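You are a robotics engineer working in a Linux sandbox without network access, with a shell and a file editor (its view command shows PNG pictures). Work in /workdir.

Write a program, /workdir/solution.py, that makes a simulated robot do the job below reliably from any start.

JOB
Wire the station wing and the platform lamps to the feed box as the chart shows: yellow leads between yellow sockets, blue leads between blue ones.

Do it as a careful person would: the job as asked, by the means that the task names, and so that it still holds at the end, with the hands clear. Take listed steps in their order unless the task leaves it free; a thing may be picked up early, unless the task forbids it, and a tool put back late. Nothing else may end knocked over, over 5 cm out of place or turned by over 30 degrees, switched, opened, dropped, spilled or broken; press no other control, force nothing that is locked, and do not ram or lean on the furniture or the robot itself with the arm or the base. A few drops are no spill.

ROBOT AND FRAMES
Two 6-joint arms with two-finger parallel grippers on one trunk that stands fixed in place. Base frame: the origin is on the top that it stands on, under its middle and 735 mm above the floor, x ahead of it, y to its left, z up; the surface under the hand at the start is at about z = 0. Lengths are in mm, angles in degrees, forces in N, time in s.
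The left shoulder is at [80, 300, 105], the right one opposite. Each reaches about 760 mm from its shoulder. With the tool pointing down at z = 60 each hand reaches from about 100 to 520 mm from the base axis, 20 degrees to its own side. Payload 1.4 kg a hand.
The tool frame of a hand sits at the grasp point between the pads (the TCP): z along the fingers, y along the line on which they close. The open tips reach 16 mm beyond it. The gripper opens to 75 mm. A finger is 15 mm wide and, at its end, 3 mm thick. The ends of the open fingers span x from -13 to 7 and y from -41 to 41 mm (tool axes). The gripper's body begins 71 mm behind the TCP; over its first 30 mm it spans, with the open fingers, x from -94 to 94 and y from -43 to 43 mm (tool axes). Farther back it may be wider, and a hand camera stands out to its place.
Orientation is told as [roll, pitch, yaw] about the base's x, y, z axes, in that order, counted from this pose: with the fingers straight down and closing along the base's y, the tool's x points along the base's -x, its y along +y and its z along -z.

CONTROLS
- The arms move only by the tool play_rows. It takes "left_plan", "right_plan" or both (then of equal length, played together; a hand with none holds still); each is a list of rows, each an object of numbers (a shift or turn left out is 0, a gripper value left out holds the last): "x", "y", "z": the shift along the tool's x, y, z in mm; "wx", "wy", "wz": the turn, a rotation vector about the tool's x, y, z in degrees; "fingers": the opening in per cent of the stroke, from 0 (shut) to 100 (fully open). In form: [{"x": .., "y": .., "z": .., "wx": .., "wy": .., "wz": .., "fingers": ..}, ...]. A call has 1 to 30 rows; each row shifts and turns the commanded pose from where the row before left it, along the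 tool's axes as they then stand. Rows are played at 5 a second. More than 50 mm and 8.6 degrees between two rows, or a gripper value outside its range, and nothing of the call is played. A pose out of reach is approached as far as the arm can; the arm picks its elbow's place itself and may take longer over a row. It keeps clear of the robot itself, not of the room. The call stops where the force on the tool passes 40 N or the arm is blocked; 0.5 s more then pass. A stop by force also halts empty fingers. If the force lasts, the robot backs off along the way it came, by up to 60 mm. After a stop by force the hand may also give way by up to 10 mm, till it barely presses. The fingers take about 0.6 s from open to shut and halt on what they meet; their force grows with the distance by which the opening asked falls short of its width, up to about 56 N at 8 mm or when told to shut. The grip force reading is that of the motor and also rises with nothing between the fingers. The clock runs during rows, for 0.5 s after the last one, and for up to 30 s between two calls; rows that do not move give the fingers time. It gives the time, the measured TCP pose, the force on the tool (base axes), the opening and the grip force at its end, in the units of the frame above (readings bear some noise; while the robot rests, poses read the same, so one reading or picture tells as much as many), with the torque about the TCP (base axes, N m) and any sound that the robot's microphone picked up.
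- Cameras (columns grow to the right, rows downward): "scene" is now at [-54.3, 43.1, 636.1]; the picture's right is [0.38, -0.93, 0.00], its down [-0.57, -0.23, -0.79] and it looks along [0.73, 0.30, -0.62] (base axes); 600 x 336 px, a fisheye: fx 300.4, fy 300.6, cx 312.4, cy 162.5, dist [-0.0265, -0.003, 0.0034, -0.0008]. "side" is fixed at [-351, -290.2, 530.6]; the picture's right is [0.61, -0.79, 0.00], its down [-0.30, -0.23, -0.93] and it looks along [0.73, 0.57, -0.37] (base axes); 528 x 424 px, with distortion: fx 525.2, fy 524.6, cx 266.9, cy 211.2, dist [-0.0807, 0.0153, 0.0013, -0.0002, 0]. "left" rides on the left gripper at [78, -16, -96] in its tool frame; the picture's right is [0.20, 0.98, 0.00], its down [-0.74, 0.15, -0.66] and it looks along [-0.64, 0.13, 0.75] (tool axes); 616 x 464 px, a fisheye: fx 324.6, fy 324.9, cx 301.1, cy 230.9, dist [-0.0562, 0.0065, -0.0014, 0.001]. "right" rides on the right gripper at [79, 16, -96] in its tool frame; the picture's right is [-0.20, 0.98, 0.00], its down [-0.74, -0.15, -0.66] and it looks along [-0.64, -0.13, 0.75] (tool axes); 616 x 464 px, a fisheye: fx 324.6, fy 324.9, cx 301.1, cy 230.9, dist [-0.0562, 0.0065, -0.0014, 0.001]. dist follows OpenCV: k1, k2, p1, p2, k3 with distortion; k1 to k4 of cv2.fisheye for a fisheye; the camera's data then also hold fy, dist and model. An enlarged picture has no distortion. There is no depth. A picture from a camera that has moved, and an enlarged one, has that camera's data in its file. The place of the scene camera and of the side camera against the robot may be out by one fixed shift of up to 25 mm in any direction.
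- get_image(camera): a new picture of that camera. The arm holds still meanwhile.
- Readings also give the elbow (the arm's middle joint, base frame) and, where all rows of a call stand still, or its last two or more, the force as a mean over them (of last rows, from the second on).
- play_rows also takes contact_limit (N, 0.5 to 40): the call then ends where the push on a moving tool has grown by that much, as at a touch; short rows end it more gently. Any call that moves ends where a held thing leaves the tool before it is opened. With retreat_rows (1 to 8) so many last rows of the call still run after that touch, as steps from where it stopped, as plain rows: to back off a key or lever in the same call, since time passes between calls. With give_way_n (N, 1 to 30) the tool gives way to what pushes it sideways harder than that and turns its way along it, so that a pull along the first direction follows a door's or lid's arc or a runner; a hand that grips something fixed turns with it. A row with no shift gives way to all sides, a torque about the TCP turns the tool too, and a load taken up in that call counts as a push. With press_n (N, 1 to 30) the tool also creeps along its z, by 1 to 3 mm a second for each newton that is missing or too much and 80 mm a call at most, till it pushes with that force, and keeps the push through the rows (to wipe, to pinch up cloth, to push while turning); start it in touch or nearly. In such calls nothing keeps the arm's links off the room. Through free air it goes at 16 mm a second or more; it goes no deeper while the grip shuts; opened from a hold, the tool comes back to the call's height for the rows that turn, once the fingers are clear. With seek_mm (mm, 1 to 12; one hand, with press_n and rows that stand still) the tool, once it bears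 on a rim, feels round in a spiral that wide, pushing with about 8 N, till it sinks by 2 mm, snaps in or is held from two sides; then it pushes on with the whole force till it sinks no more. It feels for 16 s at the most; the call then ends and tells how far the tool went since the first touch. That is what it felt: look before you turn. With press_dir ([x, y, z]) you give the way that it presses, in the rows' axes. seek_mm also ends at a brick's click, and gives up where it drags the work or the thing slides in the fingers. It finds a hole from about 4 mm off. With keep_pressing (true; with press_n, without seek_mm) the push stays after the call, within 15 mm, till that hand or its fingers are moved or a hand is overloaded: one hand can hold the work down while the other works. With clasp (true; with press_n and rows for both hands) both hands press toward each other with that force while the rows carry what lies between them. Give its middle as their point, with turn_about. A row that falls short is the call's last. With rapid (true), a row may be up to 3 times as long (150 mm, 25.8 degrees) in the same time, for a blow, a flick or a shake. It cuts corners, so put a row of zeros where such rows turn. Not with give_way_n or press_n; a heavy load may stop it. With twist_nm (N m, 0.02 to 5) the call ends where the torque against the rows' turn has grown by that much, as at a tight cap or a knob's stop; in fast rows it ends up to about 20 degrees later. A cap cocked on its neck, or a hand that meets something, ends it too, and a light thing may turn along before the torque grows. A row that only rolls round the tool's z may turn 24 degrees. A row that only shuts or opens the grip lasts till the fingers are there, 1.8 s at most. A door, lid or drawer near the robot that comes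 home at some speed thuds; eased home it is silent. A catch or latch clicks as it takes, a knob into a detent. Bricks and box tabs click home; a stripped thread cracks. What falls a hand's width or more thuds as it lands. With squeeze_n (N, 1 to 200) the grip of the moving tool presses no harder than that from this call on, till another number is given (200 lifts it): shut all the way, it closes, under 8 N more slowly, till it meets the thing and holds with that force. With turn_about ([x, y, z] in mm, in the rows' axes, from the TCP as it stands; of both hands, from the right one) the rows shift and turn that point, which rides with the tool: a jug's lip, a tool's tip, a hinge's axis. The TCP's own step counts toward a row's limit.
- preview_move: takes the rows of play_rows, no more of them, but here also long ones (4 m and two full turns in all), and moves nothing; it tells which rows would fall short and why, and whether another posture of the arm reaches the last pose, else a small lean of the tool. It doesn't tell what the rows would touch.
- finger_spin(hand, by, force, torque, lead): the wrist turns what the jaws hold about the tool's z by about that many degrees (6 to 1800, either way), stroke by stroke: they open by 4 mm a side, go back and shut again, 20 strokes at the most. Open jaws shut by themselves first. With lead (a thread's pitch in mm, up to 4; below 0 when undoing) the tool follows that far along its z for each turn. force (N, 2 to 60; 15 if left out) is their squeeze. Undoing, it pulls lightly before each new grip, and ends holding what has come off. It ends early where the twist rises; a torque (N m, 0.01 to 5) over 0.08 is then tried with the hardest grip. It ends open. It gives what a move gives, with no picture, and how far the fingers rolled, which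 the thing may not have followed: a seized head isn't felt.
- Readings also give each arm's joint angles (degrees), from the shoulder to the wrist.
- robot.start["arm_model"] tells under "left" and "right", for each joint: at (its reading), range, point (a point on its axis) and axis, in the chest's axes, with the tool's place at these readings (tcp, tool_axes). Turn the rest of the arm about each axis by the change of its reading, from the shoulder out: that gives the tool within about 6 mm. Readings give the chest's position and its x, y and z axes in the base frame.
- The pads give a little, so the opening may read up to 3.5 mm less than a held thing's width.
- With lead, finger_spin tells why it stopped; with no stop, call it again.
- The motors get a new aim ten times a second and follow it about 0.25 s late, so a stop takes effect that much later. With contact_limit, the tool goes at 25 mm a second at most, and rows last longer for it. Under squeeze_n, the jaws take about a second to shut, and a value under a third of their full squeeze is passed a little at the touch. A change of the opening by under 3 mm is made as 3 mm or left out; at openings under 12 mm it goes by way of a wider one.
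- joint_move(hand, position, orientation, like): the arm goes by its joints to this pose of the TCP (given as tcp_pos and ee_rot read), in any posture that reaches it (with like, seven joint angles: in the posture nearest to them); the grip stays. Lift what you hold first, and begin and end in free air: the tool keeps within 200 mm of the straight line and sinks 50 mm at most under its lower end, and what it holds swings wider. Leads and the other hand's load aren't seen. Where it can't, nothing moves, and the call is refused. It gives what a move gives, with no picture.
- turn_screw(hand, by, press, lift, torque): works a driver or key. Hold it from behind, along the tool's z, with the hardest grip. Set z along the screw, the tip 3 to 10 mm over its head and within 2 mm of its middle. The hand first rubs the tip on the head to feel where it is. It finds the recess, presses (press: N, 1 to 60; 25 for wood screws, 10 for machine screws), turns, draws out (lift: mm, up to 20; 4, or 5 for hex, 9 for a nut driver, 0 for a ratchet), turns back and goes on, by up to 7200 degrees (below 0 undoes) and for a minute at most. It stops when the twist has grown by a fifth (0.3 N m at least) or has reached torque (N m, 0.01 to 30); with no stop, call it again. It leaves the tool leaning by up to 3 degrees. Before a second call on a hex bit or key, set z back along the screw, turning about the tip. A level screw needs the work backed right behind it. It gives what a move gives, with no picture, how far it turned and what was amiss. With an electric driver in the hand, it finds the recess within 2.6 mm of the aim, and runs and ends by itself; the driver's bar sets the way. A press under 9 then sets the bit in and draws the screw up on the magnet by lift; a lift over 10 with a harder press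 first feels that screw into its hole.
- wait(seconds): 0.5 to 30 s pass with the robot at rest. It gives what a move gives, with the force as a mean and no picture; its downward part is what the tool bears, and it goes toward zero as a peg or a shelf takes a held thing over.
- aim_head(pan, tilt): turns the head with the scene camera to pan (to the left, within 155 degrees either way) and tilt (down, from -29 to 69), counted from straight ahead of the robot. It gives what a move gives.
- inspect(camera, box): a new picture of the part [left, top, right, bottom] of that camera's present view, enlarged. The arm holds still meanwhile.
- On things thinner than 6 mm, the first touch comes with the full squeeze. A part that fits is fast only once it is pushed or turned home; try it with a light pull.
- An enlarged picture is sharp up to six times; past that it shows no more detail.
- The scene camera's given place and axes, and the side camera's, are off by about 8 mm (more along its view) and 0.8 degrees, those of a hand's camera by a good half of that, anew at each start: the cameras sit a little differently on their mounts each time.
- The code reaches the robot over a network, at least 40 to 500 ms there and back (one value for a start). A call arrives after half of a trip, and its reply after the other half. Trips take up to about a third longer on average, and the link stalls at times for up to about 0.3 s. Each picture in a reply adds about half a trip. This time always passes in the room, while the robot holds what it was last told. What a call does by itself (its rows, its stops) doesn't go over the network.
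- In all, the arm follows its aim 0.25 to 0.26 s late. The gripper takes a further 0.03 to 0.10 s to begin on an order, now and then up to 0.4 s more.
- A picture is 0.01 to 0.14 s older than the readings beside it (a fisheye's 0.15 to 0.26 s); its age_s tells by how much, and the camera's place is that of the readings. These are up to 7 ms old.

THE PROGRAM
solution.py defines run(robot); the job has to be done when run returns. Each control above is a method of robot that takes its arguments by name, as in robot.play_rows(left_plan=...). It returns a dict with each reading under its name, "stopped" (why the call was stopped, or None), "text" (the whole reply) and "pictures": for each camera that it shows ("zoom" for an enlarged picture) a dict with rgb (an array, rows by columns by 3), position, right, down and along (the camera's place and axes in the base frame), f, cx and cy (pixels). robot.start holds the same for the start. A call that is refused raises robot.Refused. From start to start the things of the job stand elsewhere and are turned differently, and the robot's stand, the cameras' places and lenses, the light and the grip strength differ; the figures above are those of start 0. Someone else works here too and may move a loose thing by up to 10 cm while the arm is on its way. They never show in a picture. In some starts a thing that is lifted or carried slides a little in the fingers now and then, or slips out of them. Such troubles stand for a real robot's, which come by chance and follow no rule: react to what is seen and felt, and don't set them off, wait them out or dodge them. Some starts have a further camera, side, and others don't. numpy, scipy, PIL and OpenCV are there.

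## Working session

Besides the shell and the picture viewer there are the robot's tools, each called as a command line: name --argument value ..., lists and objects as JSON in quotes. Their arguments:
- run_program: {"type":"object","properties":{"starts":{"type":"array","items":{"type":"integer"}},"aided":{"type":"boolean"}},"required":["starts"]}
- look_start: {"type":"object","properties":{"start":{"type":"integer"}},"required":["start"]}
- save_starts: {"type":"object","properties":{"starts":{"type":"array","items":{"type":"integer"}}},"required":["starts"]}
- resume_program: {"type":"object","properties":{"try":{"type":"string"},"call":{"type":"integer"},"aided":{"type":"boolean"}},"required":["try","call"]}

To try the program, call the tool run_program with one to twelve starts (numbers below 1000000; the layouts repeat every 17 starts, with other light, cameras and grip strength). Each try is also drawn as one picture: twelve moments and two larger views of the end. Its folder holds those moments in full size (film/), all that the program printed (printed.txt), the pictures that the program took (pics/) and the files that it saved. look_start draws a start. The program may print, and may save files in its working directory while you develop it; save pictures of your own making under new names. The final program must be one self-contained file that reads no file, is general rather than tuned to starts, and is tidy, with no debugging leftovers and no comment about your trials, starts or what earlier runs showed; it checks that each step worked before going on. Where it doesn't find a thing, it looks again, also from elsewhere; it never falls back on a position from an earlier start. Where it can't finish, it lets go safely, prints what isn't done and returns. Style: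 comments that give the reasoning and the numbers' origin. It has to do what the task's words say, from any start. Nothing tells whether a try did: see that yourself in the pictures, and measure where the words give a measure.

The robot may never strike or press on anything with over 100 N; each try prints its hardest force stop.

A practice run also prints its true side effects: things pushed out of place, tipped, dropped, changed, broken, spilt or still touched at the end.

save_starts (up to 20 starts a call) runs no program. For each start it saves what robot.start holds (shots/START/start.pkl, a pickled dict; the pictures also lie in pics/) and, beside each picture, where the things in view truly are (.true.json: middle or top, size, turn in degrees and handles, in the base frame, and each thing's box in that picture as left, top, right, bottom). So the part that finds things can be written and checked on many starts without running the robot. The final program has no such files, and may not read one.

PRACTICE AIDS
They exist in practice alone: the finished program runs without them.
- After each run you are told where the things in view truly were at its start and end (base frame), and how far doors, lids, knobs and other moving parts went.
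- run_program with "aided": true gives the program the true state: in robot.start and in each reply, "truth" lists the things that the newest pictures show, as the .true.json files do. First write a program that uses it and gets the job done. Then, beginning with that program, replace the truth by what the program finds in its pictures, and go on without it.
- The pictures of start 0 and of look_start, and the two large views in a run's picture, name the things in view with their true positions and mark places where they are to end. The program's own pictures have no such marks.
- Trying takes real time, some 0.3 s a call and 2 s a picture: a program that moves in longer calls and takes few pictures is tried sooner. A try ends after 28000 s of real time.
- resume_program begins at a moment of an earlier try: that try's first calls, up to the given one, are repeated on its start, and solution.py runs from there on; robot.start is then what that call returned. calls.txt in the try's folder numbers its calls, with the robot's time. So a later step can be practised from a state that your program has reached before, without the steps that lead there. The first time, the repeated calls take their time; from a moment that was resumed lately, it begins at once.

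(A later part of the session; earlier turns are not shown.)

```bash
cd /workdir && cat src/p4_plug.py src/p6_survey.py src/p5_hand.py
```

```text
# ---------------------------------------------------------------- the plugs
# A plug's frame: the origin at the shoulder where the pin leaves the body, x towards the tip.
# Lying on the table it rests on a flat of its six-sided body, with z up.

PIN, AXIS_HEIGHT = 14.0, 5.6
MIDDLE = np.array([-13.5, 0.0, 0.0])  # of the body
BODY = ((0.0, 5.4), (-1.0, 6.43), (-25.0, 6.43), (-27.0, 4.93))  # x and the radius of the corners there
RELIEF = ((-27.0, 3.5), (-35.0, 2.3))
# Mixes of red, green and blue that are lower on a plug than on the table, the chart or a finger.
OUTSIDE = {"blue": np.array([1.0, 0.0, -0.6]), "yellow": np.array([0.0, -0.5, 1.0])}


def lying(middle, heading):
    axes = turn(heading * EZ)
    return pose(axes, middle - axes @ MIDDLE)


def flat(plug):
    return lying(apply(plug, MIDDLE), heading_of(plug[:3, 0]))


def level_of(plug):
    """The height of the surface that a plug lies on."""
    return min(LEVELS, key=lambda level: abs(level + AXIS_HEIGHT - apply(plug, MIDDLE)[2]))


def plug_edges(eye, colour):
    """The outline and the creases of a plug's body, and the outline of its relief, as seen from `eye`."""
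    corners = np.array([[(x, r * np.cos(a), r * np.sin(a)) for a in np.radians(np.arange(0, 360, 60))]
                        for x, r in BODY])
    following = np.roll(corners, -1, 1)
    sides = unit(np.cross(corners[1:] - corners[:-1], following[:-1] - corners[:-1]))
    normals = np.concatenate([np.tile(EX, (1, 6, 1)), sides, np.tile(-EX, (1, 6, 1))])
    rows = []

    def add(a, b, first, second, count):
        facing = sum(normal @ unit(eye - a) > 0.03 for normal in (first, second))
        if facing:
            rows.extend(edge_line(a, b, *((first + second, OUTSIDE[colour]) if facing == 1 else (0 * EX, (1, 1, 1))), count))

    for k in range(6):
        add(corners[1, k], corners[2, k], normals[2, k], normals[2, k - 1], 24)
        for ring in range(4):
            add(corners[ring, k], following[ring, k], normals[ring, k], normals[ring + 1, k], 6)
    across = unit(np.cross(EX, eye))
    for out in (across, -across):
        (x0, r0), (x1, r1) = RELIEF
        rows += edge_line(x0 * EX + r0 * out, x1 * EX + r1 * out, out, OUTSIDE[colour], 9)[2:]
    return Edges(rows)


def fit_plug(picture, camera, plug, colour, spread, clear=None, near=False):
    """Fits a plug's edges, starting from the pose `plug`, which is `near` if it is less than a millimetre out.
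    `spread` bounds its turns and shifts along its own axes; clear(points) tells which points are not hidden.
    Gives the pose and the share of the edges that fit."""
    def edges_from(eye, creases):
        edges = plug_edges(eye, colour)
        keep = edges.out.any(1) | creases
        return edges.part(keep if clear is None else keep & clear(apply(plug, edges.points)))

    def placed(x):
        return plug @ pose(place=MIDDLE) @ pose(turn(x[:3]), x[3:]) @ pose(place=-MIDDLE)

    # The creases lie close together and mislead from afar, so the outline comes first.
    mm = picture.focal[0] / np.linalg.norm(plug[:3, 3] - camera[:3, 3])
    for creases, reaches in ((False, (5 * mm, 4 * mm, 2 * mm, mm)), (True, (0.7 * mm, 0.4 * mm, 3, 3)))[near:]:
        x, _, share, _ = fit_edges([picture], lambda eye: edges_from(eye, creases),
                                   lambda x: inverse(placed(x)) @ camera, spread, [max(int(r), 3) for r in reaches])
        plug = placed(x)
    return plug, share


def strength_of(hue, colour):
    """How surely, from 0 to 1, a hue, counted from the table's, is this colour."""
    return np.clip((hue - 0.38 if colour == "yellow" else -hue - 0.45) / 0.3, 0, 1).astype(np.float32)


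class TopView:
    """A map of what lies on the table, or at another level, with one cell to the mm. It is made from
    pictures of one camera, the sharpest first, and holds for each colour how surely a cell has it."""

    def __init__(self, pictures, camera, low, high, level=0.0):
        x, y = np.meshgrid(np.arange(low[0], high[0]), np.arange(low[1], high[1]))
        self.points = np.stack([x, y, np.full(x.shape, level + AXIS_HEIGHT)], -1)
        seen, hue = np.zeros(x.shape, bool), np.zeros(x.shape, np.float32)
        for picture in pictures:
            pixels = picture.pixels(camera, self.points)
            new = picture.shows(pixels) & ~seen
            hue[new] = hue_of(picture.sample(pixels, cv2.GaussianBlur(picture.rgb, (0, 0), 0.8)))[new]
            seen |= new
        on_table = seen & ((x < EDGE) | (np.abs(y) > END))
        self.table_hue = np.median(hue[on_table]) if on_table.any() else np.median(hue)
        self.colour = {colour: seen * strength_of(hue - self.table_hue, colour) for colour in OUTSIDE}
        self.cells = {colour: self.points[(strength > 0.5) & on_table] - 2 * EZ for colour, strength in self.colour.items()}
        # A plug may lean on an edge, with its middle a little beyond what bears it.
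        self.at_level = np.any([abs(height_under(self.points, BOARD, margin) - level) < 1 for margin in (-5, 5)], 0)

    def clutter(self, tool, own, colour, margin=3):
        """The area (mm^2) of cords and plugs that fingers at this pose would come down on or sweep up,
        not counting the plug of this colour that lies at `own` and the start of its cord."""
        area = 0
        for kind, points in self.cells.items():
            points = points[np.abs(points - tool[:3, 3]).max(1) < 60]
            local = apply(inverse(own), points)
            foreign = (np.abs(local[:, 1]) > 8.5) | (local[:, 0] > 3) | (local[:, 0] < -55) | (kind != colour)
            points = apply(inverse(tool), points[foreign])
            points[:, 1] = np.maximum(np.abs(points[:, 1]) - OPEN / 2, 0)
            area += (outside(points, 0) < margin).sum()
        return area

    def plugs(self, colour, least):
        """What looks like lying plugs of this colour, best first: the pose, how well a plug's shape matches
        there (0.9 or more for a plug in full view, up to 0.75 for cords), and how well it would if turned round."""
        grid = np.stack(np.meshgrid(*[np.arange(-26, 27)] * 2), -1)
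        parts = ((1.0, -26, -1, 0, 5), (0.35, -37, -28, 0, 2.2),                     # body and relief
                 (-0.5, -26, 0, 9.5, 13), (-0.5, 1.5, 8, 0, 6), (-0.25, -39, -32, 6, 9))  # bare around them
        scores = []
        for heading in range(0, 360, 10):
            along = grid @ towards(heading)[:2] + MIDDLE[0]
            across = np.abs(grid @ towards(heading + 90)[:2])
            masks = [(w, (along > a) & (along < b) & (across >= c) & (across < d)) for w, a, b, c, d in parts]
            kernel = sum(w * mask / mask.sum() for w, mask in masks) / 1.35
            scores.append(cv2.filter2D(self.colour[colour], -1, kernel.astype(np.float32)))
        best, which = np.max(scores, 0) * self.at_level, np.argmax(scores, 0)
        while best.max() > least:
            cell = np.unravel_index(best.argmax(), best.shape)
            heading = 10 * which[cell]
            yield lying(self.points[cell], heading), best[cell], scores[which[cell] - 18][cell]
            ends = [np.round(cell[::-1] + k * towards(heading)[:2]).astype(int).tolist() for k in (-14, 14)]
            cv2.line(best, *ends, 0, 15)


# ---------------------------------------------------------------- the view from the head

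class Survey:
    """Finds the board and the loose plugs with the head's camera while the arm is parked."""

    AREA = (-450, -520), (135, 520)  # all that the arm can reach

    def __init__(self, robot):
        self.robot = robot
        self.board = self.camera = self.wide = self.top = None
        self.views, self.close = [], []

    def picture(self):
        return Picture(self.robot.get_image(camera="scene")["pictures"]["scene"])

    def zoom(self, box):
        return Picture(self.robot.inspect(camera="scene", box=box)["pictures"]["zoom"])

    def enlarged(self, points):
        return self.zoom(self.wide.box(self.camera, points))

    def find_board(self):
        for pan, tilt in ((25, 52), (55, 45), (-5, 45), (25, 35), (85, 45), (-35, 45)):
            self.robot.aim_head(pan=pan, tilt=tilt)
            self.robot.wait(seconds=0.5)
            wide = self.wide = self.picture()
            for guess in board_guesses(wide):
                self.camera, _, share, count = track_board([wide], inverse(guess) @ wide.read, (6, 4, 3, 3))
                # On the board itself three quarters of the edges fit, elsewhere less than half.
                if share > 0.6 and count > 300:
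                    close = [self.enlarged([(-30, y - 110, 0), (30, y + 110, TOP)]) for y in (-170, 0, 170)]
                    self.camera = track_board(close, self.camera, (8, 5, 3, 3))[0]
                    seen = wide.read @ inverse(self.camera)
                    self.board = pose(turn(heading_of(seen[:3, 0]) * EZ), seen[:3, 3] * (1, 1, 0))
                    return True
        return False

    def look(self):
        """Takes the pictures for what follows. Cords show only if the work area is enlarged, in four parts."""
        self.wide, self.close = self.picture(), []
        left, top, right, bottom = self.wide.box(self.camera, list(product((-280, 60), (-340, 340), [0])))
        x, y = (left + right) // 2, (top + bottom) // 2
        self.views = [self.zoom([a, b, c, d]) for (a, c), (b, d)
                      in product(((left, x + 2), (x - 2, right)), ((top, y + 2), (y - 2, bottom)))] + [self.wide]
        self.top = TopView(self.views, self.camera, *self.AREA)
        dump('survey', self.enlarged([(-250, -330, 0), (-250, 330, 0), (60, -330, 100), (60, 330, 100)]), camera=self.camera)

    def showing(self, pictures, point, border):
        return next((p for p in pictures if p.shows(p.pixels(self.camera, point), border)), None)

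    def filled(self, socket, colour):
        """How much of the space over a socket has this colour: nearly all if a plug stands there, over a third if
        a cord then hides it, and up to a half for a cord alone. Lower than 10 mm, the socket's ring would count."""
        across = unit(np.cross(self.camera[:3, 3] - socket, EZ))
        points = np.array([[socket + a * across + z * EZ for a in range(-3, 4)] for z in range(10, 25)])
        picture = self.showing(self.views, socket + 17 * EZ, 20) or self.wide
        share = strength_of(hue_of(picture.sample(picture.pixels(self.camera, points))) - self.top.table_hue, colour).mean()
        say_if(share < 0.8, '  STANDS', socket[1], round(share, 2))
        return share

    def plugs(self, colour, count, level, taken):
        """The `count` things at this level that look most like lying plugs of this colour, apart from the plugs in
        the `taken` sockets. Each has its pose and a mark: over 1.5 for a plug in full view, up to 1.2 for cords."""
        top = TopView(self.views, self.camera, *self.AREA, level) if level else self.top
        eye, upright = self.camera[:3, 3], np.reshape([socket + z * EZ for socket in taken for z in range(0, 40, 4)], (-1, 3))
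        free = (match for match in top.plugs(colour, 0.5)
                if (np.linalg.norm(np.cross(upright - eye, unit(apply(match[0], MIDDLE) - eye)), axis=1) > 8).all())
        for plug, *scores in islice(free, count):
            middle, heading, fits = apply(plug, MIDDLE), heading_of(plug[:3, 0]), []
            if not self.showing(self.close, middle, 80):
                self.close.append(self.enlarged([middle]))
            picture = self.showing(self.close, middle, 80) or self.close[-1]
            for (by, score), roll in product(zip((0, 180), scores), (0, 30)):
                start = lying(middle, heading + by) @ pose(turn(roll * EX))
                fit, share = fit_plug(picture, self.camera, start, colour, (3, 3, 10, 5, 5, 1))
                fits.append((flat(fit), score + share))
            say('  survey', colour, np.round(scores, 2), np.round([f[1] for f in fits], 2), middle, round(heading))
            yield max(fits, key=lambda fit: fit[1])


# ---------------------------------------------------------------- the hand and its camera

PARKED = np.array([0, -35, 85, 55, 90, 0.0])  # folded back, out of the head camera's view


@lru_cache
def gripper(width):
    """The gripper, opened that wide, as convex parts in the tool's frame. A finger is slim for 30 mm and
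    then flares; its front edge is straight, and its back edge slopes to the corner of the body."""
    sections = ((16, -8, 3), (-14, -39, 8), (-66, -94, 25))  # z, the back edge's x, the thickness
    fingers = [[(x, side * (width / 2 + out), z) for z, back, thick in pair for x in (7, back) for out in (0, thick)]
               for pair in (sections[:2], sections[1:]) for side in (-1, 1)]
    blocks = (product((-94, 10), (-45, 45), (-66, -110)),     # the body
              product((-80, -8), (-35, 35), (-110, -210)),    # the wrist
              product((77, 113), (-34, 2), (-102, -138)))     # the camera
    return [ConvexHull(list(corners)) for corners in (*fingers, *blocks)]


def outside(points, width):
    """About how far points, given in the tool's frame, lie outside the gripper."""
    return np.min([(points @ part.equations[:, :3].T + part.equations[:, 3]).max(-1) for part in gripper(round(width))], 0)


def clearance(tool, width, points):
    near = apply(inverse(tool), points)
    return outside(near[(np.abs(near) < (130, 70, 220)).all(1)], width).min(initial=20)


def tops_of(blocks):
    """Points all over the blocks' tops, which are what a hand from above would meet."""
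    return np.array([(x, y, z1) for (x0, y0, _), (x1, y1, z1) in blocks
                     for x in np.linspace(x0, x1, int((x1 - x0) / 8) + 2) for y in np.linspace(y0, y1, int((y1 - y0) / 4) + 2)])


def skin_of(plugs):
    """Points on the surface of these plugs."""
    ring = [(x, r * np.cos(a), r * np.sin(a)) for x, r in ((PIN, 2), (7, 2), *product(range(-24, 1, 4), [6.2]), *RELIEF)
            for a in np.radians(np.arange(0, 360, 60))]
    return np.array([apply(plug, ring) for plug in plugs]).reshape(-1, 3)


def standing(socket, heading=0.0):
    """The pose of a plug that is home in this socket, for a hand that points along `heading`."""
    return pose(turn(heading * EZ) @ turn(90 * EY) @ turn(180 * EX), socket)


class Hand:
    """The left hand in the board's frame: where it is, how it gets somewhere and what it sees."""

    def __init__(self, robot, arm, board):
        self.robot, self.arm = robot, arm
        self.lens = Picture(robot.start["pictures"]["left"])
        self.calibration = Calibration(inverse(read_tool(robot.start)) @ self.lens.read, board)
        self.scenery = tops_of([*BOARD, LAMPS])
        self.taken = []  # the sockets in which plugs stand

    def tool(self):
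        return self.calibration.tool(self.arm.q, self.arm.drive)

    def camera(self):
        return self.tool() @ self.calibration.mount()

    def room(self, tool):
        """How far the tightest joint is from its end. The elbow is stretched at 14 degrees."""
        q = self.calibration.joints(tool)
        low, high = self.calibration.limits(q)
        return min((q - low).min(), (high - q).min(), (q[2] - 14.1) / 4)

    def stretch(self, q):
        """With the elbow bent by less than 55 degrees, the hand lies up to 15 mm short of where the
        calibration has it. Gives about that many mm."""
        return 0.4 * max(55 - q[2], 0)

    def foot(self):
        return apply(inverse(self.calibration.board()), ARM_FOOT)

    def corrected(self, goal, tool, wanted, gain=1.0):
        """The joint angles to aim at instead of `goal`, which has brought the tool to `tool` and not to `wanted`.
        Where a joint of the wrist is at its end, the first three keep the place right at the cost of the turn."""
        board = self.calibration.board()
        goal = goal + gain * (joints_for(board @ wanted) - joints_for(board @ tool))
        low, high = self.calibration.limits(goal)
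        within = np.clip(goal, low + 2, high - 2)
        moves = moves_at(within)
        within[:3] += np.linalg.solve(moves[:3] @ moves[:3].T + 0.2 * np.eye(3), moves[:3] @ ((goal - within) @ moves))
        within[2] = max(within[2], 18)
        return within

    def shift(self, by, mm=10):
        """Moves the tool along a straight line, at about so many mm a row."""
        tool = self.tool()
        return self.arm.sweep([self.corrected(self.arm.q, tool, shifted(tool, by * k / 3)) for k in (1, 2, 3)], mm / 5, mm)

    def rising(self, tool):
        """How a thing that the hand holds at this pose moves for each mm that the shoulder alone lifts it."""
        axes, points, _ = chain(self.arm.q)
        board = self.calibration.board()
        move = np.cross(axes[1], apply(board, tool[:3, 3]) - points[1]) @ board[:3, :3]
        return move / move[2]

    def give(self):
        """How many mm the shoulder gives way to a newton on the fingertips."""
        return np.degrees(moves_at(self.arm.q)[1, 2]) ** 2 / 1000 / np.degrees(STIFFNESS[1])

    def sink(self, by):
        """Lets the hand down with the shoulder alone, which is exact, since friction holds the other joints."""
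        return self.arm.follow([raised(self.arm.q, -by * k / 3) for k in (1, 2, 3, 3)])

    def obstacles(self, plug, others):
        """Points that are in the way of fingers that go for this plug: on the board, but for what the plug
        lies on, on the plugs that stand in it, and on the other loose ones."""
        higher = self.scenery[self.scenery[:, 2] > level_of(plug) + 1]
        return np.concatenate([higher, skin_of([*map(standing, self.taken), *others])])

    def past_fingers(self, points):
        """Which of these points the fingers do not hide from the hand's camera."""
        points = apply(inverse(self.tool()), points)[:, None]
        sights = points + (self.calibration.mount()[:3, 3] - points) * np.linspace(0.01, 0.6, 24)[:, None]
        return outside(sights, self.arm.width).min(1) > 0.5

    def picture(self):
        return Picture(self.robot.get_image(camera="left")["pictures"]["left"])

    def enlarged(self, camera, points):
        return Picture(self.robot.inspect(camera="left", box=self.lens.box(camera, points))["pictures"]["zoom"])

    def look(self, sweeps=(0, 4), least=0.55):
        """Takes a picture and learns from the board in it. Gives the picture, the camera's pose,
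        and whether the board bore that pose out."""
        calibration, q, drive, picture = self.calibration, self.arm.q, self.arm.drive, self.picture()
        for span in sweeps:
            camera = sweep_camera(picture, self.camera(), span) if span else self.camera()
            camera, information, share, count = track_board([picture], camera, (12, 12, 8, 8, 5, 3, 3))
            noise = np.linalg.inv(information + np.eye(6) * 1e-3) + np.diag(np.repeat([0.15, 0.6 + self.stretch(q)], 3) ** 2)
            say('  look', span, difference(camera, self.camera()).round(1), round(share, 2), count)
            if share > least and count > 80 and calibration.learn(
                    lambda x: difference(calibration.tool(q, drive, x) @ calibration.mount(x), camera), noise, 7) < 7:
                return picture, camera, True
        return picture, self.camera(), False

    def travel(self, q, margin=40):
        """Goes to the joint angles q. Wherever the straight way would pass less than `margin` over the
        table, the scenery or the arching cords of standing plugs, the shoulder lifts the whole arm."""
        if self.arm.adrift:
            self.arm.anchor()
        start = self.arm.q
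        points = np.concatenate([((part.points[:, None] + part.points) / 2)[np.triu_indices(8)]
                                 for part in gripper(round(self.arm.width))])
        blocks = np.array([*BOARD, LAMPS, BACKDROP, *((socket - 50, socket + (50, 50, 65)) for socket in self.taken)])

        def lift_at(joints):
            for lift in np.arange(0, 60, 1.5):
                p = apply(self.calibration.tool(joints - lift * np.eye(6)[1], 0), points)
                if (p[:, 2] - height_under(p, blocks, 12)).min() > margin:
                    break
            return lift

        way = np.linspace(start, q, 13)
        lifts = np.array([lift_at(joints) for joints in way])
        way[:, 1] -= np.max([lift - 3 * np.abs(np.arange(13) - k) for k, lift in enumerate(lifts)], 0)
        arrived = self.arm.sweep([*way, q])
        # In free air no joint lags by more than 2 degrees.
        if arrived and (self.arm.adrift or np.abs(self.arm.command - self.arm.q).max() > 2.8):
            self.arm.anchor()
        return arrived

    def arrive(self, q, steeply=True):
        """Joints that stick cannot make small steps, but they do stop within a millimetre of the same
        place after the same run-up. So every fine move starts from about a degree back. The wrist turns
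        against the shoulder's swing to keep the fingers in line, and against the elbow to come down steeply."""
        moves = moves_at(q)
        way = np.array([0.7, 1, 0.8, -1.4 if steeply else 1.2, -1.2 * np.sign(moves[4] @ moves[0]), 1.2])
        start, back = self.arm.q, q - way
        count = int(np.abs(back - start).max() / 2.5) + 1
        return self.arm.follow([*np.linspace(start, back, count + 1)[1:], *np.linspace(back, q, 4)])

    def calibrate(self):
        """Looks at the board from a few postures. The first is high, since the head camera's idea of
        the board's place may be 30 mm out and the hand's readings 6 degrees."""
        learnt = 0
        for place, aside, tilt in (((-90, 0, 200), 0, 10), ((-80, 90, 140), -20, 50), ((-80, -90, 140), 25, 20),
                                   ((-110, 40, 150), -60, 10), ((-120, -40, 220), 20, 30), ((-100, 0, 130), 50, 40)):
            heading = heading_of(place - self.foot()) + aside
            tools = [pose(turn(heading * EZ) @ turn(-t * EY) @ DOWN, place) for t in range(tilt, 70, 5)]
            tools = [tool for tool in tools if self.room(tool) > 4]
            if tools and self.travel(self.calibration.joints(tools[0]), 60):
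                learnt += self.look((0, 5, 14), 0.68)[2]
            if learnt == 4:
                break
        say('cal', self.calibration.x)
        return learnt >= 2
```

```bash
cd /workdir && cat src/p3_arm.py; sed -n 1,60p src/p2_board.py
```

```text
# ---------------------------------------------------------------- the left arm
# The links' sizes are those of robot.start["arm_model"], turned to right angles.

ARM_FOOT = np.array([60.0, 300.0, 105.0])
JOINT_RANGE = np.array([[-148, 173], [-88, 118], [2, 175], [-88, 88], [2, 178], [-118, 118]], float)
WRIST_TO_TCP = np.array([44.0, 0.0, 166.3])
# Friction makes each joint stop this far short of its command, going up and going down.
LAG_UP = np.array([0.42, 1.1, 0.8, 1.5, 1.2, 0.9])
LAG_DOWN = np.array([0.40, 1.5, 1.3, 1.5, 1.3, 0.9])
STIFFNESS = np.radians([80, 80, 80, 10, 10, 10])  # N m for each degree of lag


def chain(q):
    """The joints' axes, a point on each, and the tool's pose, in the base frame."""
    links = (((0, 0, 0), -EZ, 0), ((20, 0, 0), EY, 0), ((0, 0, 264), EY, 90),
             ((245, 0, 60), EY, 90), ((0, 0, -74), EX, 90), ((0, 0, 0), EZ, 0))
    axes, points, frame, place = [], [], np.eye(3), ARM_FOOT
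    for angle, (offset, axis, zero) in zip(q, links):
        place = place + frame @ offset
        frame = frame @ turn(axis * (angle - zero))
        axes.append(frame @ axis)
        points.append(place)
    return np.array(axes), np.array(points), pose(frame @ DOWN, place + frame @ DOWN @ WRIST_TO_TCP)


def tool_at(q):
    return chain(q)[2]


def moves_at(q):
    """How the TCP moves for a degree of each joint."""
    axes, points, tool = chain(q)
    return np.radians(np.cross(axes, tool[:3, 3] - points))


def joints_for(tool):
    """The joint angles for a tool pose in the base frame, elbow up; beyond its reach the arm points there."""
    wrist = apply(tool, -WRIST_TO_TCP) - ARM_FOOT
    swing = heading_of(wrist)
    m = turn(-swing * EZ) @ tool[:3, :3] @ DOWN
    pitch, yaw, roll = np.arctan2(m[0, 2], m[2, 2]), np.arcsin(np.clip(-m[1, 2], -1, 1)), np.arctan2(m[1, 0], m[1, 1])
    out, up = np.hypot(wrist[0], wrist[1]) - 20 + 74 * np.sin(pitch), wrist[2] + 74 * np.cos(pitch)
    upper, fore = 264.0, np.hypot(245, 60)
    span = np.clip(np.hypot(out, up), 20, upper + fore - 1e-6)
    elbow = np.pi - np.arccos((upper ** 2 + fore ** 2 - span ** 2) / (2 * upper * fore)) + np.arctan2(60, 245)
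    shoulder = np.arctan2(out, up) - np.arccos((upper ** 2 + span ** 2 - fore ** 2) / (2 * upper * span))
    return np.r_[-swing, np.degrees([shoulder, elbow, pitch + np.pi - shoulder - elbow, yaw + np.pi / 2, roll])]


def raised(q, height):
    """The joint angles at which the shoulder alone has lifted the hand by that much."""
    return q + (0, height / moves_at(q)[1, 2], 0, 0, 0, 0)


def lead_for(q, point, force):
    """How far the commands must lead the joints to press with `force` at `point` (base frame)."""
    axes, points, _ = chain(q)
    return (axes * np.cross(point - points, force)).sum(1) / 1000 / STIFFNESS


def weight_torques(q):
    """Roughly the torque (N m) that the arm's weight puts on each joint; only its shape matters."""
    axes, points, tool = chain(q)
    middles = np.array([(points[1] + points[2]) / 2, (points[2] + points[3]) / 2, (points[3] + points[4]) / 2,
                        points[4], apply(tool, (-40, 0, -95))])
    weights = np.array([13.0, 10.0, 4.5, 4.0, 8.0]) * np.triu(np.ones((6, 5)), -1)
    levers = (weights @ middles - weights.sum(1)[:, None] * points) / 1000
    return axes[:, 1] * levers[:, 0] - axes[:, 0] * levers[:, 1]


class Calibration:
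    """Where the hand truly is for given readings: a Kalman filter, fed with the hand camera's
    views of the board. Its state holds each joint's zero error, sag under weight and play,
    the error of the camera's mount and the board's place."""

    ZERO, SAG, PLAY, MOUNT, BOARD = (slice(k, k + 6) for k in range(0, 30, 6))

    def __init__(self, mount, board):
        self.mount_read, self.board_seen = mount, board
        self.x = np.zeros(30)
        self.x[self.SAG] = (0, 0.04, 0.03, 0.35, 0.4, 0)
        self.x[self.PLAY] = (0.18, 0.03, 0.03, 0.12, 0.15, 0.12)
        self.covariance = np.diag(np.square([1, 1, 1.5, 3, 2.5, 2.5,
                                             1e-3, 0.04, 0.04, 0.2, 0.3, 1e-3,
                                             0.08, 0.04, 0.04, 0.1, 0.1, 0.1,
                                             0.6, 0.6, 0.6, 3, 3, 3,
                                             1, 1, 1.5, 20, 20, 8]))

    def mount(self, x=None):
        return nudged(self.mount_read, (self.x if x is None else x)[self.MOUNT])

    def board(self, x=None):
        """The board's pose in the base frame."""
        return nudged(self.board_seen, (self.x if x is None else x)[self.BOARD])

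    def errors(self, q, drive, x=None):
        """True minus read joint angles. `drive` is -1 to 1: which way each motor last pulled."""
        x = self.x if x is None else x
        return x[self.ZERO] + x[self.SAG] * weight_torques(q) - x[self.PLAY] * drive

    def tool(self, q, drive, x=None):
        return inverse(self.board(x)) @ tool_at(q + self.errors(q, drive, x))

    def joints(self, tool, drive=0.0):
        """The readings at which the tool truly has this pose in the board's frame."""
        q = joints_for(self.board() @ tool)
        return q - self.errors(q, drive)

    def limits(self, q):
        """The least and the greatest readings: a joint's range binds both its reading and its true angle."""
        errors = self.errors(q, 0.0)
        return JOINT_RANGE[:, 0] - np.minimum(errors, 0), JOINT_RANGE[:, 1] - np.maximum(errors, 0)

    def learn(self, miss_at, noise, gate=np.inf):
        """Takes in a measurement; miss_at(x) is how far it is from what the state x predicts."""
        x = self.x
        for _ in range(2):
            miss, slope = jacobian(miss_at, x)
            miss = miss + slope @ (self.x - x)
            spread = slope @ self.covariance @ slope.T + noise
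            gain = self.covariance @ slope.T @ np.linalg.inv(spread)
            x = self.x - gain @ miss
        surprise = np.sqrt(miss @ np.linalg.solve(spread, miss))
        if surprise < gate:
            self.x, self.covariance = x, self.covariance - gain @ slope @ self.covariance
        return surprise


def read_tool(reply):
    roll, pitch, yaw = reply["left_ee_rot"]
    return pose(turn(yaw * EZ) @ turn(pitch * EY) @ turn(roll * EX) @ DOWN, reply["left_tcp_pos"])


def rows_for(step, count):
    """So many rows that make this step, given in the tool's frame, along a straight line."""
    spin = turn_of(step) / count
    return [dict(zip(("x", "y", "z", "wx", "wy", "wz"), np.r_[turn(spin * k).T @ step[:3, 3] / count, spin].tolist()))
            for k in range(count)]


class Arm:
    """Moves the left arm by its joints, making up for their friction."""

    def __init__(self, robot):
        self.robot = robot
        self.snapped = False  # whether a plug was heard to go home
        self.adrift = False   # whether the commanded pose is known only roughly
        self.note(robot.start)
        self.command = self.q.copy()

    def note(self, reply):
        self.reply = reply
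        self.q = joints_for(read_tool(reply))
        self.width = reply["left_gripper_width"]
        self.snapped |= "snap" in reply["text"]
        self.adrift |= bool(reply["stopped"]) or "out of reach" in reply["text"]
        say_if("out of reach" in reply["text"], 'NOTE', [l[-90:] for l in reply["text"].split('\n') if 'out of reach' in l])
        say_if('heard' in reply["text"], '  HEARD', [l for l in reply["text"].split('\n') if 'heard' in l], reply['t'])
        return reply

    @property
    def drive(self):
        lag = self.command - self.q
        return np.clip(lag / np.where(lag > 0, LAG_UP, LAG_DOWN), -1, 1)

    def rows_to(self, commands):
        rows, last = [], tool_at(self.command)
        for target in map(tool_at, commands):
            step, last = inverse(last) @ target, target
            # Just inside the limits of a row, 50 mm and 8.6 degrees.
            rows += rows_for(step, int(max(np.linalg.norm(step[:3, 3]) / 48, np.linalg.norm(turn_of(step)) / 8.4)) + 1)
        return rows

    def reaches(self, commands):
        text = self.robot.preview_move(left_plan=self.rows_to(commands))["text"]
        return "short by" not in text

    def play(self, commands, rest=1):
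        """Plays these joint commands, one row each, and `rest` rows that stand still."""
        rows = self.rows_to(commands) + [{"x": 0}] * rest
        self.command = commands[-1]
        for k in range(0, len(rows), 30):
            reply = self.note(self.robot.play_rows(left_plan=rows[k:k + 30]))
            say_if(k + 30 >= len(rows), '    ~', reply['t'], len(rows), self.q.round(0), (self.command - self.q).round(1), [l for l in reply['text'].split('\n') if not l.startswith(('left_', 'right_', 't:', 'chest', 'head', 'left joints'))] or '')
            if reply["stopped"]:
                say('STOPPED', reply["stopped"][:70], reply["t"], (self.command - self.q).round(1), reply["left_contact_force"])
                self.command = self.q.copy()
                return False
        return True

    def anchor(self):
        """Rows are steps from the commanded pose, which a stop or a pose out of reach shifts by an unknown
        amount. A joint move to where the hand is makes it known again; that needs free air."""
        q = np.clip(self.q, JOINT_RANGE[:, 0] + 1, JOINT_RANGE[:, 1] - 1)
        tool = tool_at(q)
        m = tool[:3, :3] @ DOWN
        angles = np.degrees([np.arctan2(m[2, 1], m[2, 2]), -np.arcsin(m[2, 0]), np.arctan2(m[1, 0], m[0, 0])])
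        try:
            self.note(self.robot.joint_move(hand="left", position=tool[:3, 3].tolist(), orientation=angles.tolist(),
                                            like=np.insert(q, 2, 0).tolist()))
            say('NOTE anchored', self.command - q, self.q - q)
            self.command, self.adrift = q, False
        except self.robot.Refused as why:
            say('NOTE anchor refused', why)
            pass  # the next move tries again from elsewhere

    def follow(self, path):
        """Leads the readings along a path of joint angles: each joint that is to move is commanded
        ahead by its lag."""
        commands, last, lead = [], self.q, np.clip(self.command - self.q, -LAG_DOWN, LAG_UP)
        for q in path:
            lead = np.where(q - last > 0.05, LAG_UP, np.where(q - last < -0.05, -LAG_DOWN, lead))
            commands.append(np.clip(q + lead, JOINT_RANGE[:, 0] + 0.3, JOINT_RANGE[:, 1] - 0.3))
            last = q
        return self.play(commands)

    def sweep(self, corners, degrees=6.0, mm=35.0):
        """Follows straight lines in joint space through the corners, at about that much a row."""
        corners = np.array([self.q, *corners])
        places = np.array([tool_at(q)[:3, 3] for q in corners])
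        lengths = np.maximum(np.abs(np.diff(corners, axis=0)).max(1) / degrees,
                             np.linalg.norm(np.diff(places, axis=0), axis=1) / mm)
        reached = np.r_[0, np.cumsum(lengths + 1e-6)]
        stops = np.linspace(0, reached[-1], int(reached[-1]) + 2)[1:]
        return self.follow(np.array([np.interp(stops, reached, angles) for angles in corners.T]).T)

    def grip(self, width, **options):
        self.note(self.robot.play_rows(left_plan=[{"fingers": min(width / 0.75, 100)}], **options))
        return self.width

    def ease(self):
        """Takes back the commands to where the joints are; under a push they are wound up like springs."""
        self.play(np.linspace(self.command, self.q, int(np.abs(self.command - self.q).max() / 3) + 2)[1:])

    def release(self, width):
        """Opens the fingers from a hold, with the full squeeze for next time. Unless it is eased first, the arm jumps."""
        self.ease()
        self.grip(width, squeeze_n=200)


# ---------------------------------------------------------------- the board
# All work is planned in the board's frame: x to the board's back, y to its left, z up,
# the origin on the table under the middle of the feed box's socket strip.
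# The sizes were measured on enlarged pictures of the board.

PITCH, RING, TOP, DECK = 34.0, 8.15, 40.0, 8.05
FRONT, BACK, EDGE, END = -20.1, 26.1, -24.1, 309.0
STRIP, SMALL = 116.0, 38.05
PAIRS = {"STATION WING": 214.8, "LAMPS": 77.95, "TRACK": 0.0, "WING": -77.95, "PLATFORM": -214.8}
RED, GREEN, BLUE = np.eye(3)


def socket_place(pair, colour):
    """In each pair the yellow (+) socket is the left one."""
    return np.array([0, PAIRS[pair] + (PITCH if colour == "yellow" else -PITCH) / 2, TOP])


def socket_boxes():
    return [((FRONT, PAIRS[pair] - half, DECK), (BACK, PAIRS[pair] + half, TOP))
            for pair, half in (("STATION WING", SMALL), ("TRACK", STRIP), ("PLATFORM", SMALL))]


SOLIDS = np.array(socket_boxes() + [
    ((28, -59, 8), (101, 59, 50)),       # the feed box's case
    ((43, 182, 8), (123, 291, 110)),     # the station
    ((48, -299, 8), (105, -129, 19)),    # the platform
])
BOARD = np.concatenate([SOLIDS, [((EDGE, -END, 0), (135, END, DECK))]])
LEVELS = (0, DECK, 19, TOP, 50)  # the tops that a plug could come to lie on
LAMPS = ((70, -290, 0), (88, -140, 75))
BACKDROP = ((135, -330, 0), (400, 330, 290))  # the chart leans behind the board


def height_under(points, blocks, margin=0):
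    """The top of the highest block within `margin` of each point; the table is at 0."""
    p = np.asarray(points)[..., None, :2]
    over = ((p > blocks[:, 0, :2] - margin) & (p < blocks[:, 1, :2] + margin)).all(-1)
    return (over * blocks[:, 1, 2]).max(-1)


class Edges:
    """Points on a thing's edges, each with the edge's direction, the direction that leads
    out of the thing, and the mix of colour channels that rises on the way out.
    A crease has no way out (0, 0, 0): there the mix may rise or fall."""

    def __init__(self, rows):
        self.points, self.along, self.out, self.mix = np.array(rows, float).reshape(-1, 4, 3).transpose(1, 0, 2)

    def part(self, keep):
        return Edges(np.stack([self.points, self.along, self.out, self.mix], 1)[keep])

    def in_picture(self, picture, camera):
        """The edge points' pixels and the outward normals there."""
        at = picture.pixels(camera, self.points)
        along = picture.pixels(camera, self.points + 0.05 * self.along) - at
        normal = unit(along[:, ::-1] * [-1, 1])
        out = picture.pixels(camera, self.points + 0.05 * self.out) - at
        return at, normal * np.where((out * normal).sum(1) < 0, -1, 1)[:, None]
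```

```bash
cd /workdir && cat src/x_common.py src/x_drop.py src/x_resume.py build.py; cat callat.py; cat sv.py; ls runs | tail -30
```

```text
import pickle,os
np.set_printoptions(precision=2,suppress=True,linewidth=200)
LOG=open('log.txt','w'); DUMPS=[0]; META=open('meta.pkl','wb')
def say(*a): print(*a,file=LOG,flush=True)
def dump(tag,p,**extra):
    DUMPS[0]+=1; name=f'd{DUMPS[0]:03d}_{tag}.jpg'
    cv2.imwrite(name,p.rgb[...,::-1].astype(np.uint8),[cv2.IMWRITE_JPEG_QUALITY,95,cv2.IMWRITE_JPEG_SAMPLING_FACTOR,cv2.IMWRITE_JPEG_SAMPLING_FACTOR_444])
    pickle.dump(dict(name=name,tag=tag,focal=p.focal,centre=p.centre,read=p.read,fisheye=p.fisheye,**extra),META); META.flush()
    say('   #',DUMPS[0],tag)
def say_if(c,*a):
    if c: say(*a)
def snapshot(job):
    c=job.hand.calibration
    pickle.dump(dict(name='d000_state',tag='state',t=job.arm.reply['t'],x=c.x,cov=c.covariance,missed=job.missed,leads=[(l.colour,l.handled,[dict(e.__dict__) for e in l.ends]) for l in job.leads]),META); META.flush()
RNG = np.random.default_rng(int.from_bytes(os.urandom(4), 'little')); STAGE = [None]
_aim, _see_held = Plugger.aim, Picker.see_held
def aim(self, home):
    STAGE[0] = RNG.integers(3) if RNG.random() < DROP else None
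    try: _aim(self, home)
    finally: STAGE[0] = None
def see_held(self, colour, close=None):
    if STAGE[0] is not None:
        STAGE[0] -= 1
        if STAGE[0] < 0:
            say('NOTE dropped at', apply(self.hand.tool() @ self.held, PIN * EX).round(0)); self.arm.grip(17); self.arm.play([self.arm.command], 3); self.arm.grip(0)
            self.held = None; raise Trouble('test drop')
    _see_held(self, colour, close)
Plugger.aim, Picker.see_held, DROP = aim, see_held, 0.45
_look = Survey.look
def look(self):
    _look(self)
    with suppress(Exception):
        truth = self.robot.get_image(camera="scene")["truth"]; to = inverse(self.board)
        odd = [(t['name'][0], apply(to, t['centre']).round(0).tolist()) for t in (truth['things'] if isinstance(truth, dict) else truth) if 'plug' in t['name']]
        say_if(True, 'TRUTH', [o for o in odd if not (abs(o[1][2] - 52) < 1.1 and abs(o[1][0]) < 22) and (o[1][2] > 7 or o[1][0] > -45)])
Survey.look = look
import re, glob, json
def run(robot):
    cfg = json.load(open('/workdir/resume.json')); t = robot.start['t']
    for d in cfg['runs']:
        L = open(f'/workdir/runs/{d}/log.txt').read().split('\n')
        at = [i for i, l in enumerate(L) if l.startswith('PLUG') and abs(float(l.split()[-1]) - t) < 0.06]
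        if at: break
    at = at[0]; nums = lambda s: [float(v) for v in re.findall(r'-?\d+\.?\d*(?:e-?\d+)?', s)]
    job = Job(robot); job.arm.adrift = True
    b = nums(next(l for l in L if l.startswith('board')))
    job.survey.board = pose(turn(b[3] * EZ), b[:3])
    recs = []
    with open(f'/workdir/runs/{d}/meta.pkl', 'rb') as f:
        while True:
            try: recs.append(pickle.load(f))
            except EOFError: break
    job.survey.camera = next(r['camera'] for r in recs if r['tag'] == 'survey')
    start = dict(robot.start); start['pictures'] = robot.get_image(camera='left')['pictures']; robot.start = start
    job.hand = Hand(robot, job.arm, job.survey.board); job.picker = Picker(job.hand); cal = job.hand.calibration
    snap = [r for r in recs if r['tag'] == 'state' and abs(r['t'] - t) < 0.06]
    if snap:
        cal.x, cal.covariance, job.missed = snap[-1]['x'], snap[-1]['cov'], snap[-1]['missed']
        for colour, handled, ends in snap[-1]['leads']:
            lead = Lead.__new__(Lead); lead.colour, lead.handled, lead.ends = colour, handled, []
            for e in ends:
                end = End(e['plug'], e['pair'], colour); end.__dict__.update(e); lead.ends.append(end)
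            job.leads.append(lead)
    else:
        k = next(i for i, l in enumerate(L) if l.startswith('cal'))
        cal.x = np.array(nums(' '.join(L[k:k + 3]).split(']')[0])); cal.covariance *= 0.05
        for colour in OUTSIDE:
            for pairs in CHART:
                lead = Lead.__new__(Lead); lead.colour, lead.handled, lead.ends = colour, False, []
                for pair in pairs:
                    later = [l for l in L[at:] if l.startswith(f'PLUG {colour} {pair} [')]
                    v = nums(later[0]) if later else [0, 0, 0, 0]
                    end = End(lying(np.array(v[:3]), v[3]), pair, colour)
                    if not later: end.depth, end.stands = 13.8, True
                    lead.ends.append(end)
                job.leads.append(lead)
    steps, choose = [cfg['steps']], job.choose
    class Done(Exception): pass
    def limited():
        steps[0] -= 1
        if steps[0] < 0: raise Done
        return choose()
    job.choose = limited
    exec(cfg.get('code', ''), globals(), dict(job=job))
    with suppress(Done): job.work()
    say('FINAL', [(end.pair[:1] + lead.colour[0], round(float(end.depth or 0), 1)) for lead, end in job.ends()])
import sys,glob,re
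parts=sorted(glob.glob('/workdir/src/p[0-9]_*.py'))
src=''.join(open(p).read() for p in parts)
open('/workdir/core.py','w').write(src)
if sys.argv[1:]==['final']:
    src=''.join(l for l in src.splitlines(True) if not re.match(r'\s*(say|say_if|dump)\(',l) and '# DEV' not in l)
else:
    for extra in sys.argv[1:]: src+='\n\n'+open(extra).read()
open('/workdir/solution.py','w').write(src)
import sys
# callat.py RUN_startK : call number of each PLUG line
d='runs/'+sys.argv[1]; C=[l.split() for l in open(d+'/calls.txt')]
for l in open(d+'/log.txt'):
    if l.startswith('PLUG') and (len(sys.argv)<3 or sys.argv[2] in l):
        t=float(l.split()[-1]); print([c[0] for c in C if abs(float(c[1])-t)<0.051 and c[3] in('play_rows','joint_move')],l.strip())
import sys,re,glob
from dev import *
import meta
from sheet import sheet
# sv.py W N y1,y2 RUN:start ... : rectified survey after the insertion at these sockets
w,n,ys=int(sys.argv[1]),int(sys.argv[2]),[float(v) for v in sys.argv[3].split(',')]; ims=[]
for a in sys.argv[4:]:
    d='runs/%s_start%s'%tuple(a.split(':')); L=open(d+'/log.txt').read().split('\n'); recs={int(r['name'][1:4]):r for r in meta.records(d)}
    got={}; y=None
    for l in L:
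        m=re.match(r'\s+SOCKET (\S+) (\S+)',l)
        if m: y=float(m.group(1))
        m=re.match(r'\s+# (\d+) survey',l)
        if m and y is not None: got[round(y)]=int(m.group(1)); y=None
    for y in ys:
        r=recs[got[round(y)]]; p=meta.picture(r)
        g=np.stack(np.meshgrid(np.arange(330,-200,-1.),np.arange(130,-270,-1.)),-1)[...,::-1]
        ims.append((f'{a} {y}',p.sample(p.pixels(r['camera'],np.concatenate([g,np.full(g.shape[:2]+(1,),20.)],-1))).clip(0,255)))
sheet(ims,'v/a.png',w,n)
024_start117
024_start120
024_start123
025_start114
026_start114
027_start120
028_start120
029_start120
030_start106
031_start136
031_start137
031_start138
031_start139
031_start140
031_start141
031_start144
031_start145
031_start147
031_start148
031_start149
031_start151
032_start144
033_start147
034_start138
035_start136
035_start137
035_start139
035_start140
035_start143
035_start148
```

```bash
cd /workdir && python3 drops.py runs/035_start* | cut -c1-200; cat drops.py; sed -n 1,200p src/p1_geometry.py | grep -n "def \|class " ; cat dev.py meta.py | head -50
```

```text
== runs/035_start136
yellow PLAT [ -27. -199.   70.] -> [('y', -62, -190, 15)] ['31']
yellow PLAT [   2. -197.   45.] -> [('y', 52, -188, 27)] ['69']
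blue WING [ -0. -97.  43.] -> [('b', -3, -109, 47)] ['115']
yellow LAMP [10. 91. 74.] -> [('y', 26, 63, 52), ('y', 59, -216, 27)] ['142']
blue WING [  2. -92.  49.] -> [('b', -17, -112, 47)] ['188']
== runs/035_start137
yellow PLAT [   1. -197.   46.] -> [('y', 57, -146, 27)] ['20']
yellow STAT [ -1. 234.  49.] -> [('y', -3, 218, 47)] ['37']
blue STATIO [ -2. 199.  54.] -> [('b', 0, 161, 23)] ['45']
blue PLATFO [   1. -233.   46.] -> [('b', 47, -178, 28)] ['55']
yellow WING [-21. -74.  74.] -> [('y', -21, -53, 47), ('y', 7, 212, 48)] ['91']
blue LAMPS [ 1. 61. 44.] -> [('b', -11, 66, 63), ('b', 25, -214, 15)] ['120']
== runs/035_start139
blue PLATFO [   1. -233.   43.] -> [('b', 17, -265, 47)] ['70']
yellow LAMP [ 1. 96. 46.] -> [('y', 35, 82, 46)] ['129']
== runs/035_start140
yellow PLAT [ -25. -195.   76.] -> [('y', -62, -179, 11)] ['21']
blue STATIO [-24. 200.  73.] -> [] ['27']
blue STATIO [  0. 201.  50.] -> [('b', 24, 179, 65)] ['96']
blue WING [  0. -94.  43.] -> [('b', 42, -103, 49), ('b', 56, 205, 15)] ['129']
blue LAMPS [ 2. 62. 48.] -> [('b', 23, 26, 49)] ['141']
yellow LAMP [12. 97. 79.] -> [('y', 49, 71, 48)] ['149']
blue WING [ -22. -111.   80.] -> [('y', -18, 18, 19), ('b', -23, -124, 14)] ['175']
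== runs/035_start143
blue PLATFO [ -28. -231.   81.] -> [('b', -84, -203, 8)] ['48']
yellow WING [ -0. -64.  48.] -> [] ['130']
blue WING [ -1. -99.  50.] -> [('b', 17, -108, 49)] ['142']
== runs/035_start148
yellow PLAT [ -26. -197.   73.] -> [] ['7']
yellow PLAT [ -29. -200.   75.] -> [] ['31']
yellow PLAT [  -0. -197.   46.] -> [('y', 28, -197, 47)] ['39']
blue WING [ -0. -94.  46.] -> [('b', 3, -99, 62)] ['92']
yellow LAMP [10. 95. 72.] -> [('y', 30, 97, 59), ('y', 42, -238, 15)] ['129']
import sys,re,ast
for d in sys.argv[1:]:
    L=[l.strip() for l in open(d+'/log.txt')]; last=[]; print('==',d)
    for i,l in enumerate(L):
        if l.startswith('PLUG'): plug=' '.join(l.split()[1:3])[:11]; 
        if l.startswith('TRUTH'): last=ast.literal_eval(l[6:])
        if l.startswith('NOTE dropped'):
            j=next((k for k in range(i,len(L)) if L[k].startswith('TRUTH')),None)
            new=[o for o in ast.literal_eval(L[j][6:]) if not any(o[0]==p[0] and max(abs(a-b) for a,b in zip(o[1],p[1]))<8 for p in last)]
            sid=[x.split()[1] for x in L[i:j+1] if x.endswith('survey')]
            print(plug,l[16:],'->',[(o[0],*map(int,o[1])) for o in new],sid)
11:class Trouble(Exception):
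22:def unit(v):
27:def turn(vector):
32:def turn_of(matrix):
39:def pose(axes=np.eye(3), place=(0, 0, 0)):
45:def inverse(p):
49:def apply(p, points):
53:def shifted(p, by):
57:def nudged(p, by):
62:def difference(a, b):
67:def heading_of(v):
71:def towards(heading):
75:def wrapped(angle):
79:def jacobian(function, x, step=1e-3):
84:class Picture:
87:    def __init__(self, data):
96:    def _stretch(self, angle):
100:    def pixels(self, camera, points):
111:    def rays(self, camera, pixels):
122:    def shows(self, pixels, border=3):
125:    def sample(self, pixels, image=None):
131:    def box(self, camera, points, least=50):
import core
core.say=lambda *a:None; core.say_if=lambda *a:None; core.dump=lambda *a,**k:None
from core import *
import pickle
np.set_printoptions(precision=2,suppress=True,linewidth=200)
class R: pass
def robot(s):
    r=R(); r.start=pickle.load(open(f'shots/{s}/start.pkl','rb')); return r
import pickle,cv2,numpy as np,core
def records(run):
    out=[]
    with open(run+'/meta.pkl','rb') as f:
        while True:
            try: d=pickle.load(f); d['run']=run; out.append(d)
            except EOFError: return out
def picture(d):
    p=core.Picture.__new__(core.Picture); p.rgb=cv2.imread(d['run']+'/'+d['name'])[...,::-1].astype(np.float32)
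    p.size=np.array(p.rgb.shape[1::-1]); p.read,p.focal,p.centre,p.fisheye=d['read'],d['focal'],d['centre'],d['fisheye']; return p
```

```bash
cd /workdir && sed -n 84,140p src/p1_geometry.py; grep -n "def hue_of" -A8 src/p2_board.py; head -12 src/p1_geometry.py; for s in 136 139 148; do echo == $s; grep -n "NOTE dropped\|^PLUG" runs/035_start$s/log.txt | grep -A1 dropped | cut -c1-120; done
```

```text
class Picture:
    """A picture with its lens. `read` is the camera's pose as the robot reports it."""

    def __init__(self, data):
        self.rgb = data["rgb"].astype(np.float32)
        self.size = np.array(self.rgb.shape[1::-1])
        u, _, v = np.linalg.svd(np.array([data["right"], data["down"], data["along"]], float).T)
        self.read = pose(u @ v, data["position"])
        self.focal = np.array([data["f"], data.get("fy", data["f"])])
        self.centre = np.array([data["cx"], data["cy"]])
        self.fisheye = data["dist"] if data.get("model") == "fisheye" else None

    def _stretch(self, angle):
        k, a2 = self.fisheye, angle * angle
        return 1 + a2 * (k[0] + a2 * (k[1] + a2 * (k[2] + a2 * k[3])))

    def pixels(self, camera, points):
        """Where the points appear if the camera has this pose."""
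        p = (np.asarray(points, float) - camera[:3, 3]) @ camera[:3, :3]
        if self.fisheye is None:
            scale = 1 / np.maximum(p[..., 2], 1e-3)
        else:
            radius = np.hypot(p[..., 0], p[..., 1]) + 1e-9
            angle = np.arctan2(radius, p[..., 2])
            scale = angle * self._stretch(angle) / radius
        return p[..., :2] * scale[..., None] * self.focal + self.centre

    def rays(self, camera, pixels):
        p = (np.asarray(pixels, float) - self.centre) / self.focal
        if self.fisheye is None:
            local = unit(np.concatenate([p, np.ones_like(p[..., :1])], -1))
        else:
            angle = bent = np.linalg.norm(p, axis=-1, keepdims=True)
            for _ in range(8):
                angle = bent / self._stretch(angle)
            local = np.concatenate([unit(p) * np.sin(angle), np.cos(angle)], -1)
        return local @ camera[:3, :3].T

    def shows(self, pixels, border=3):
        return ((pixels > border) & (pixels < self.size - 1 - border)).all(-1)

    def sample(self, pixels, image=None):
        """The colours at a two-dimensional array of pixel places."""
        grid = np.clip(pixels, -10, 10000).astype(np.float32)
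        return cv2.remap(self.rgb if image is None else image, grid[..., 0], grid[..., 1],
                         cv2.INTER_LINEAR, borderMode=cv2.BORDER_REPLICATE)

    def box(self, camera, points, least=50):
        """The part of this picture around the points, as `inspect` wants it."""
        p = self.pixels(camera, points).reshape(-1, 2)
        half = np.minimum(np.maximum((p.max(0) - p.min(0)) / 2, least), self.size / 2)
        middle = np.clip((p.max(0) + p.min(0)) / 2, half, self.size - half)
        return [int(v) for v in np.r_[middle - half, middle + half]]
181:def hue_of(colours):
182-    """Green against blue: about 0.95 above the table's on yellow and as much below it on blue,
183-    0.2 above on the wooden board and 0.35 below on white and grey, whatever the light."""
184-    return np.log((colours[..., 1] + 6) / (colours[..., 2] + 6))
185-
186-
187-def board_guesses(picture):
188-    """Poses in the base frame at which the board's eight yellow and blue rings meet spots
189-    of those colours, best first."""
from contextlib import suppress
from functools import lru_cache, partial
from itertools import islice, permutations, product

import cv2
import numpy as np
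from scipy.ndimage import gaussian_filter1d
from scipy.spatial import ConvexHull


class Trouble(Exception):
    """A step did not work; the hand lets go, and the job goes on from a new look."""
== 136
173:NOTE dropped at [ -27. -199.   70.]
193:PLUG yellow PLATFORM [ -48. -173.    6.] 180 (-25, False, 0) 8.1 185.9
--
409:NOTE dropped at [   2. -197.   45.]
429:PLUG blue PLATFORM [-197.  -43.    5.] 114 (34.0, False, 0) 18.2 409.6
--
649:NOTE dropped at [ -0. -97.  43.]
669:PLUG blue LAMPS [-233.  -60.    5.] 114 (34.0, False, 0) 20.0 627.5
--
778:NOTE dropped at [10. 91. 74.]
825:PLUG yellow LAMPS [  67. -207.   24.] 55 (-25, True, 0) -7.3 737.9
--
1137:NOTE dropped at [  2. -92.  49.]
1181:PLUG yellow LAMPS [  67. -207.   24.] 56 (-5, True, 2) -7.6 1071.3
== 139
385:NOTE dropped at [   1. -233.   43.]
406:PLUG yellow WING [-217.   49.    6.] -120 (15, False, 0) 20.0 401.3
--
704:NOTE dropped at [ 1. 96. 46.]
747:PLUG blue PLATFORM [   0. -266.   14.] -23 (-5, True, -2) -0.5 715.9
== 148
50:NOTE dropped at [ -26. -197.   73.]
71:PLUG blue STATION WING [-78. 115.   6.] -95 (15, False, 0) 14.2 83.8
--
211:NOTE dropped at [ -29. -200.   75.]
235:PLUG yellow PLATFORM [ -63. -136.    6.] -174 (-15, False, 0) 14.1 258.0
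277:NOTE dropped at [  -0. -197.   46.]
301:PLUG blue PLATFORM [-162.  -51.    5.] 108 (34.0, False, 0) 19.8 339.0
--
569:NOTE dropped at [ -0. -94.  46.]
623:PLUG blue LAMPS [-201.  -62.    6.] 105 (34.0, False, 0) 20.0 641.4
--
793:NOTE dropped at [10. 95. 72.]
837:PLUG yellow LAMPS [ 38. 110.  46.] -174 (-5, False, 0) 19.5 842.9
```

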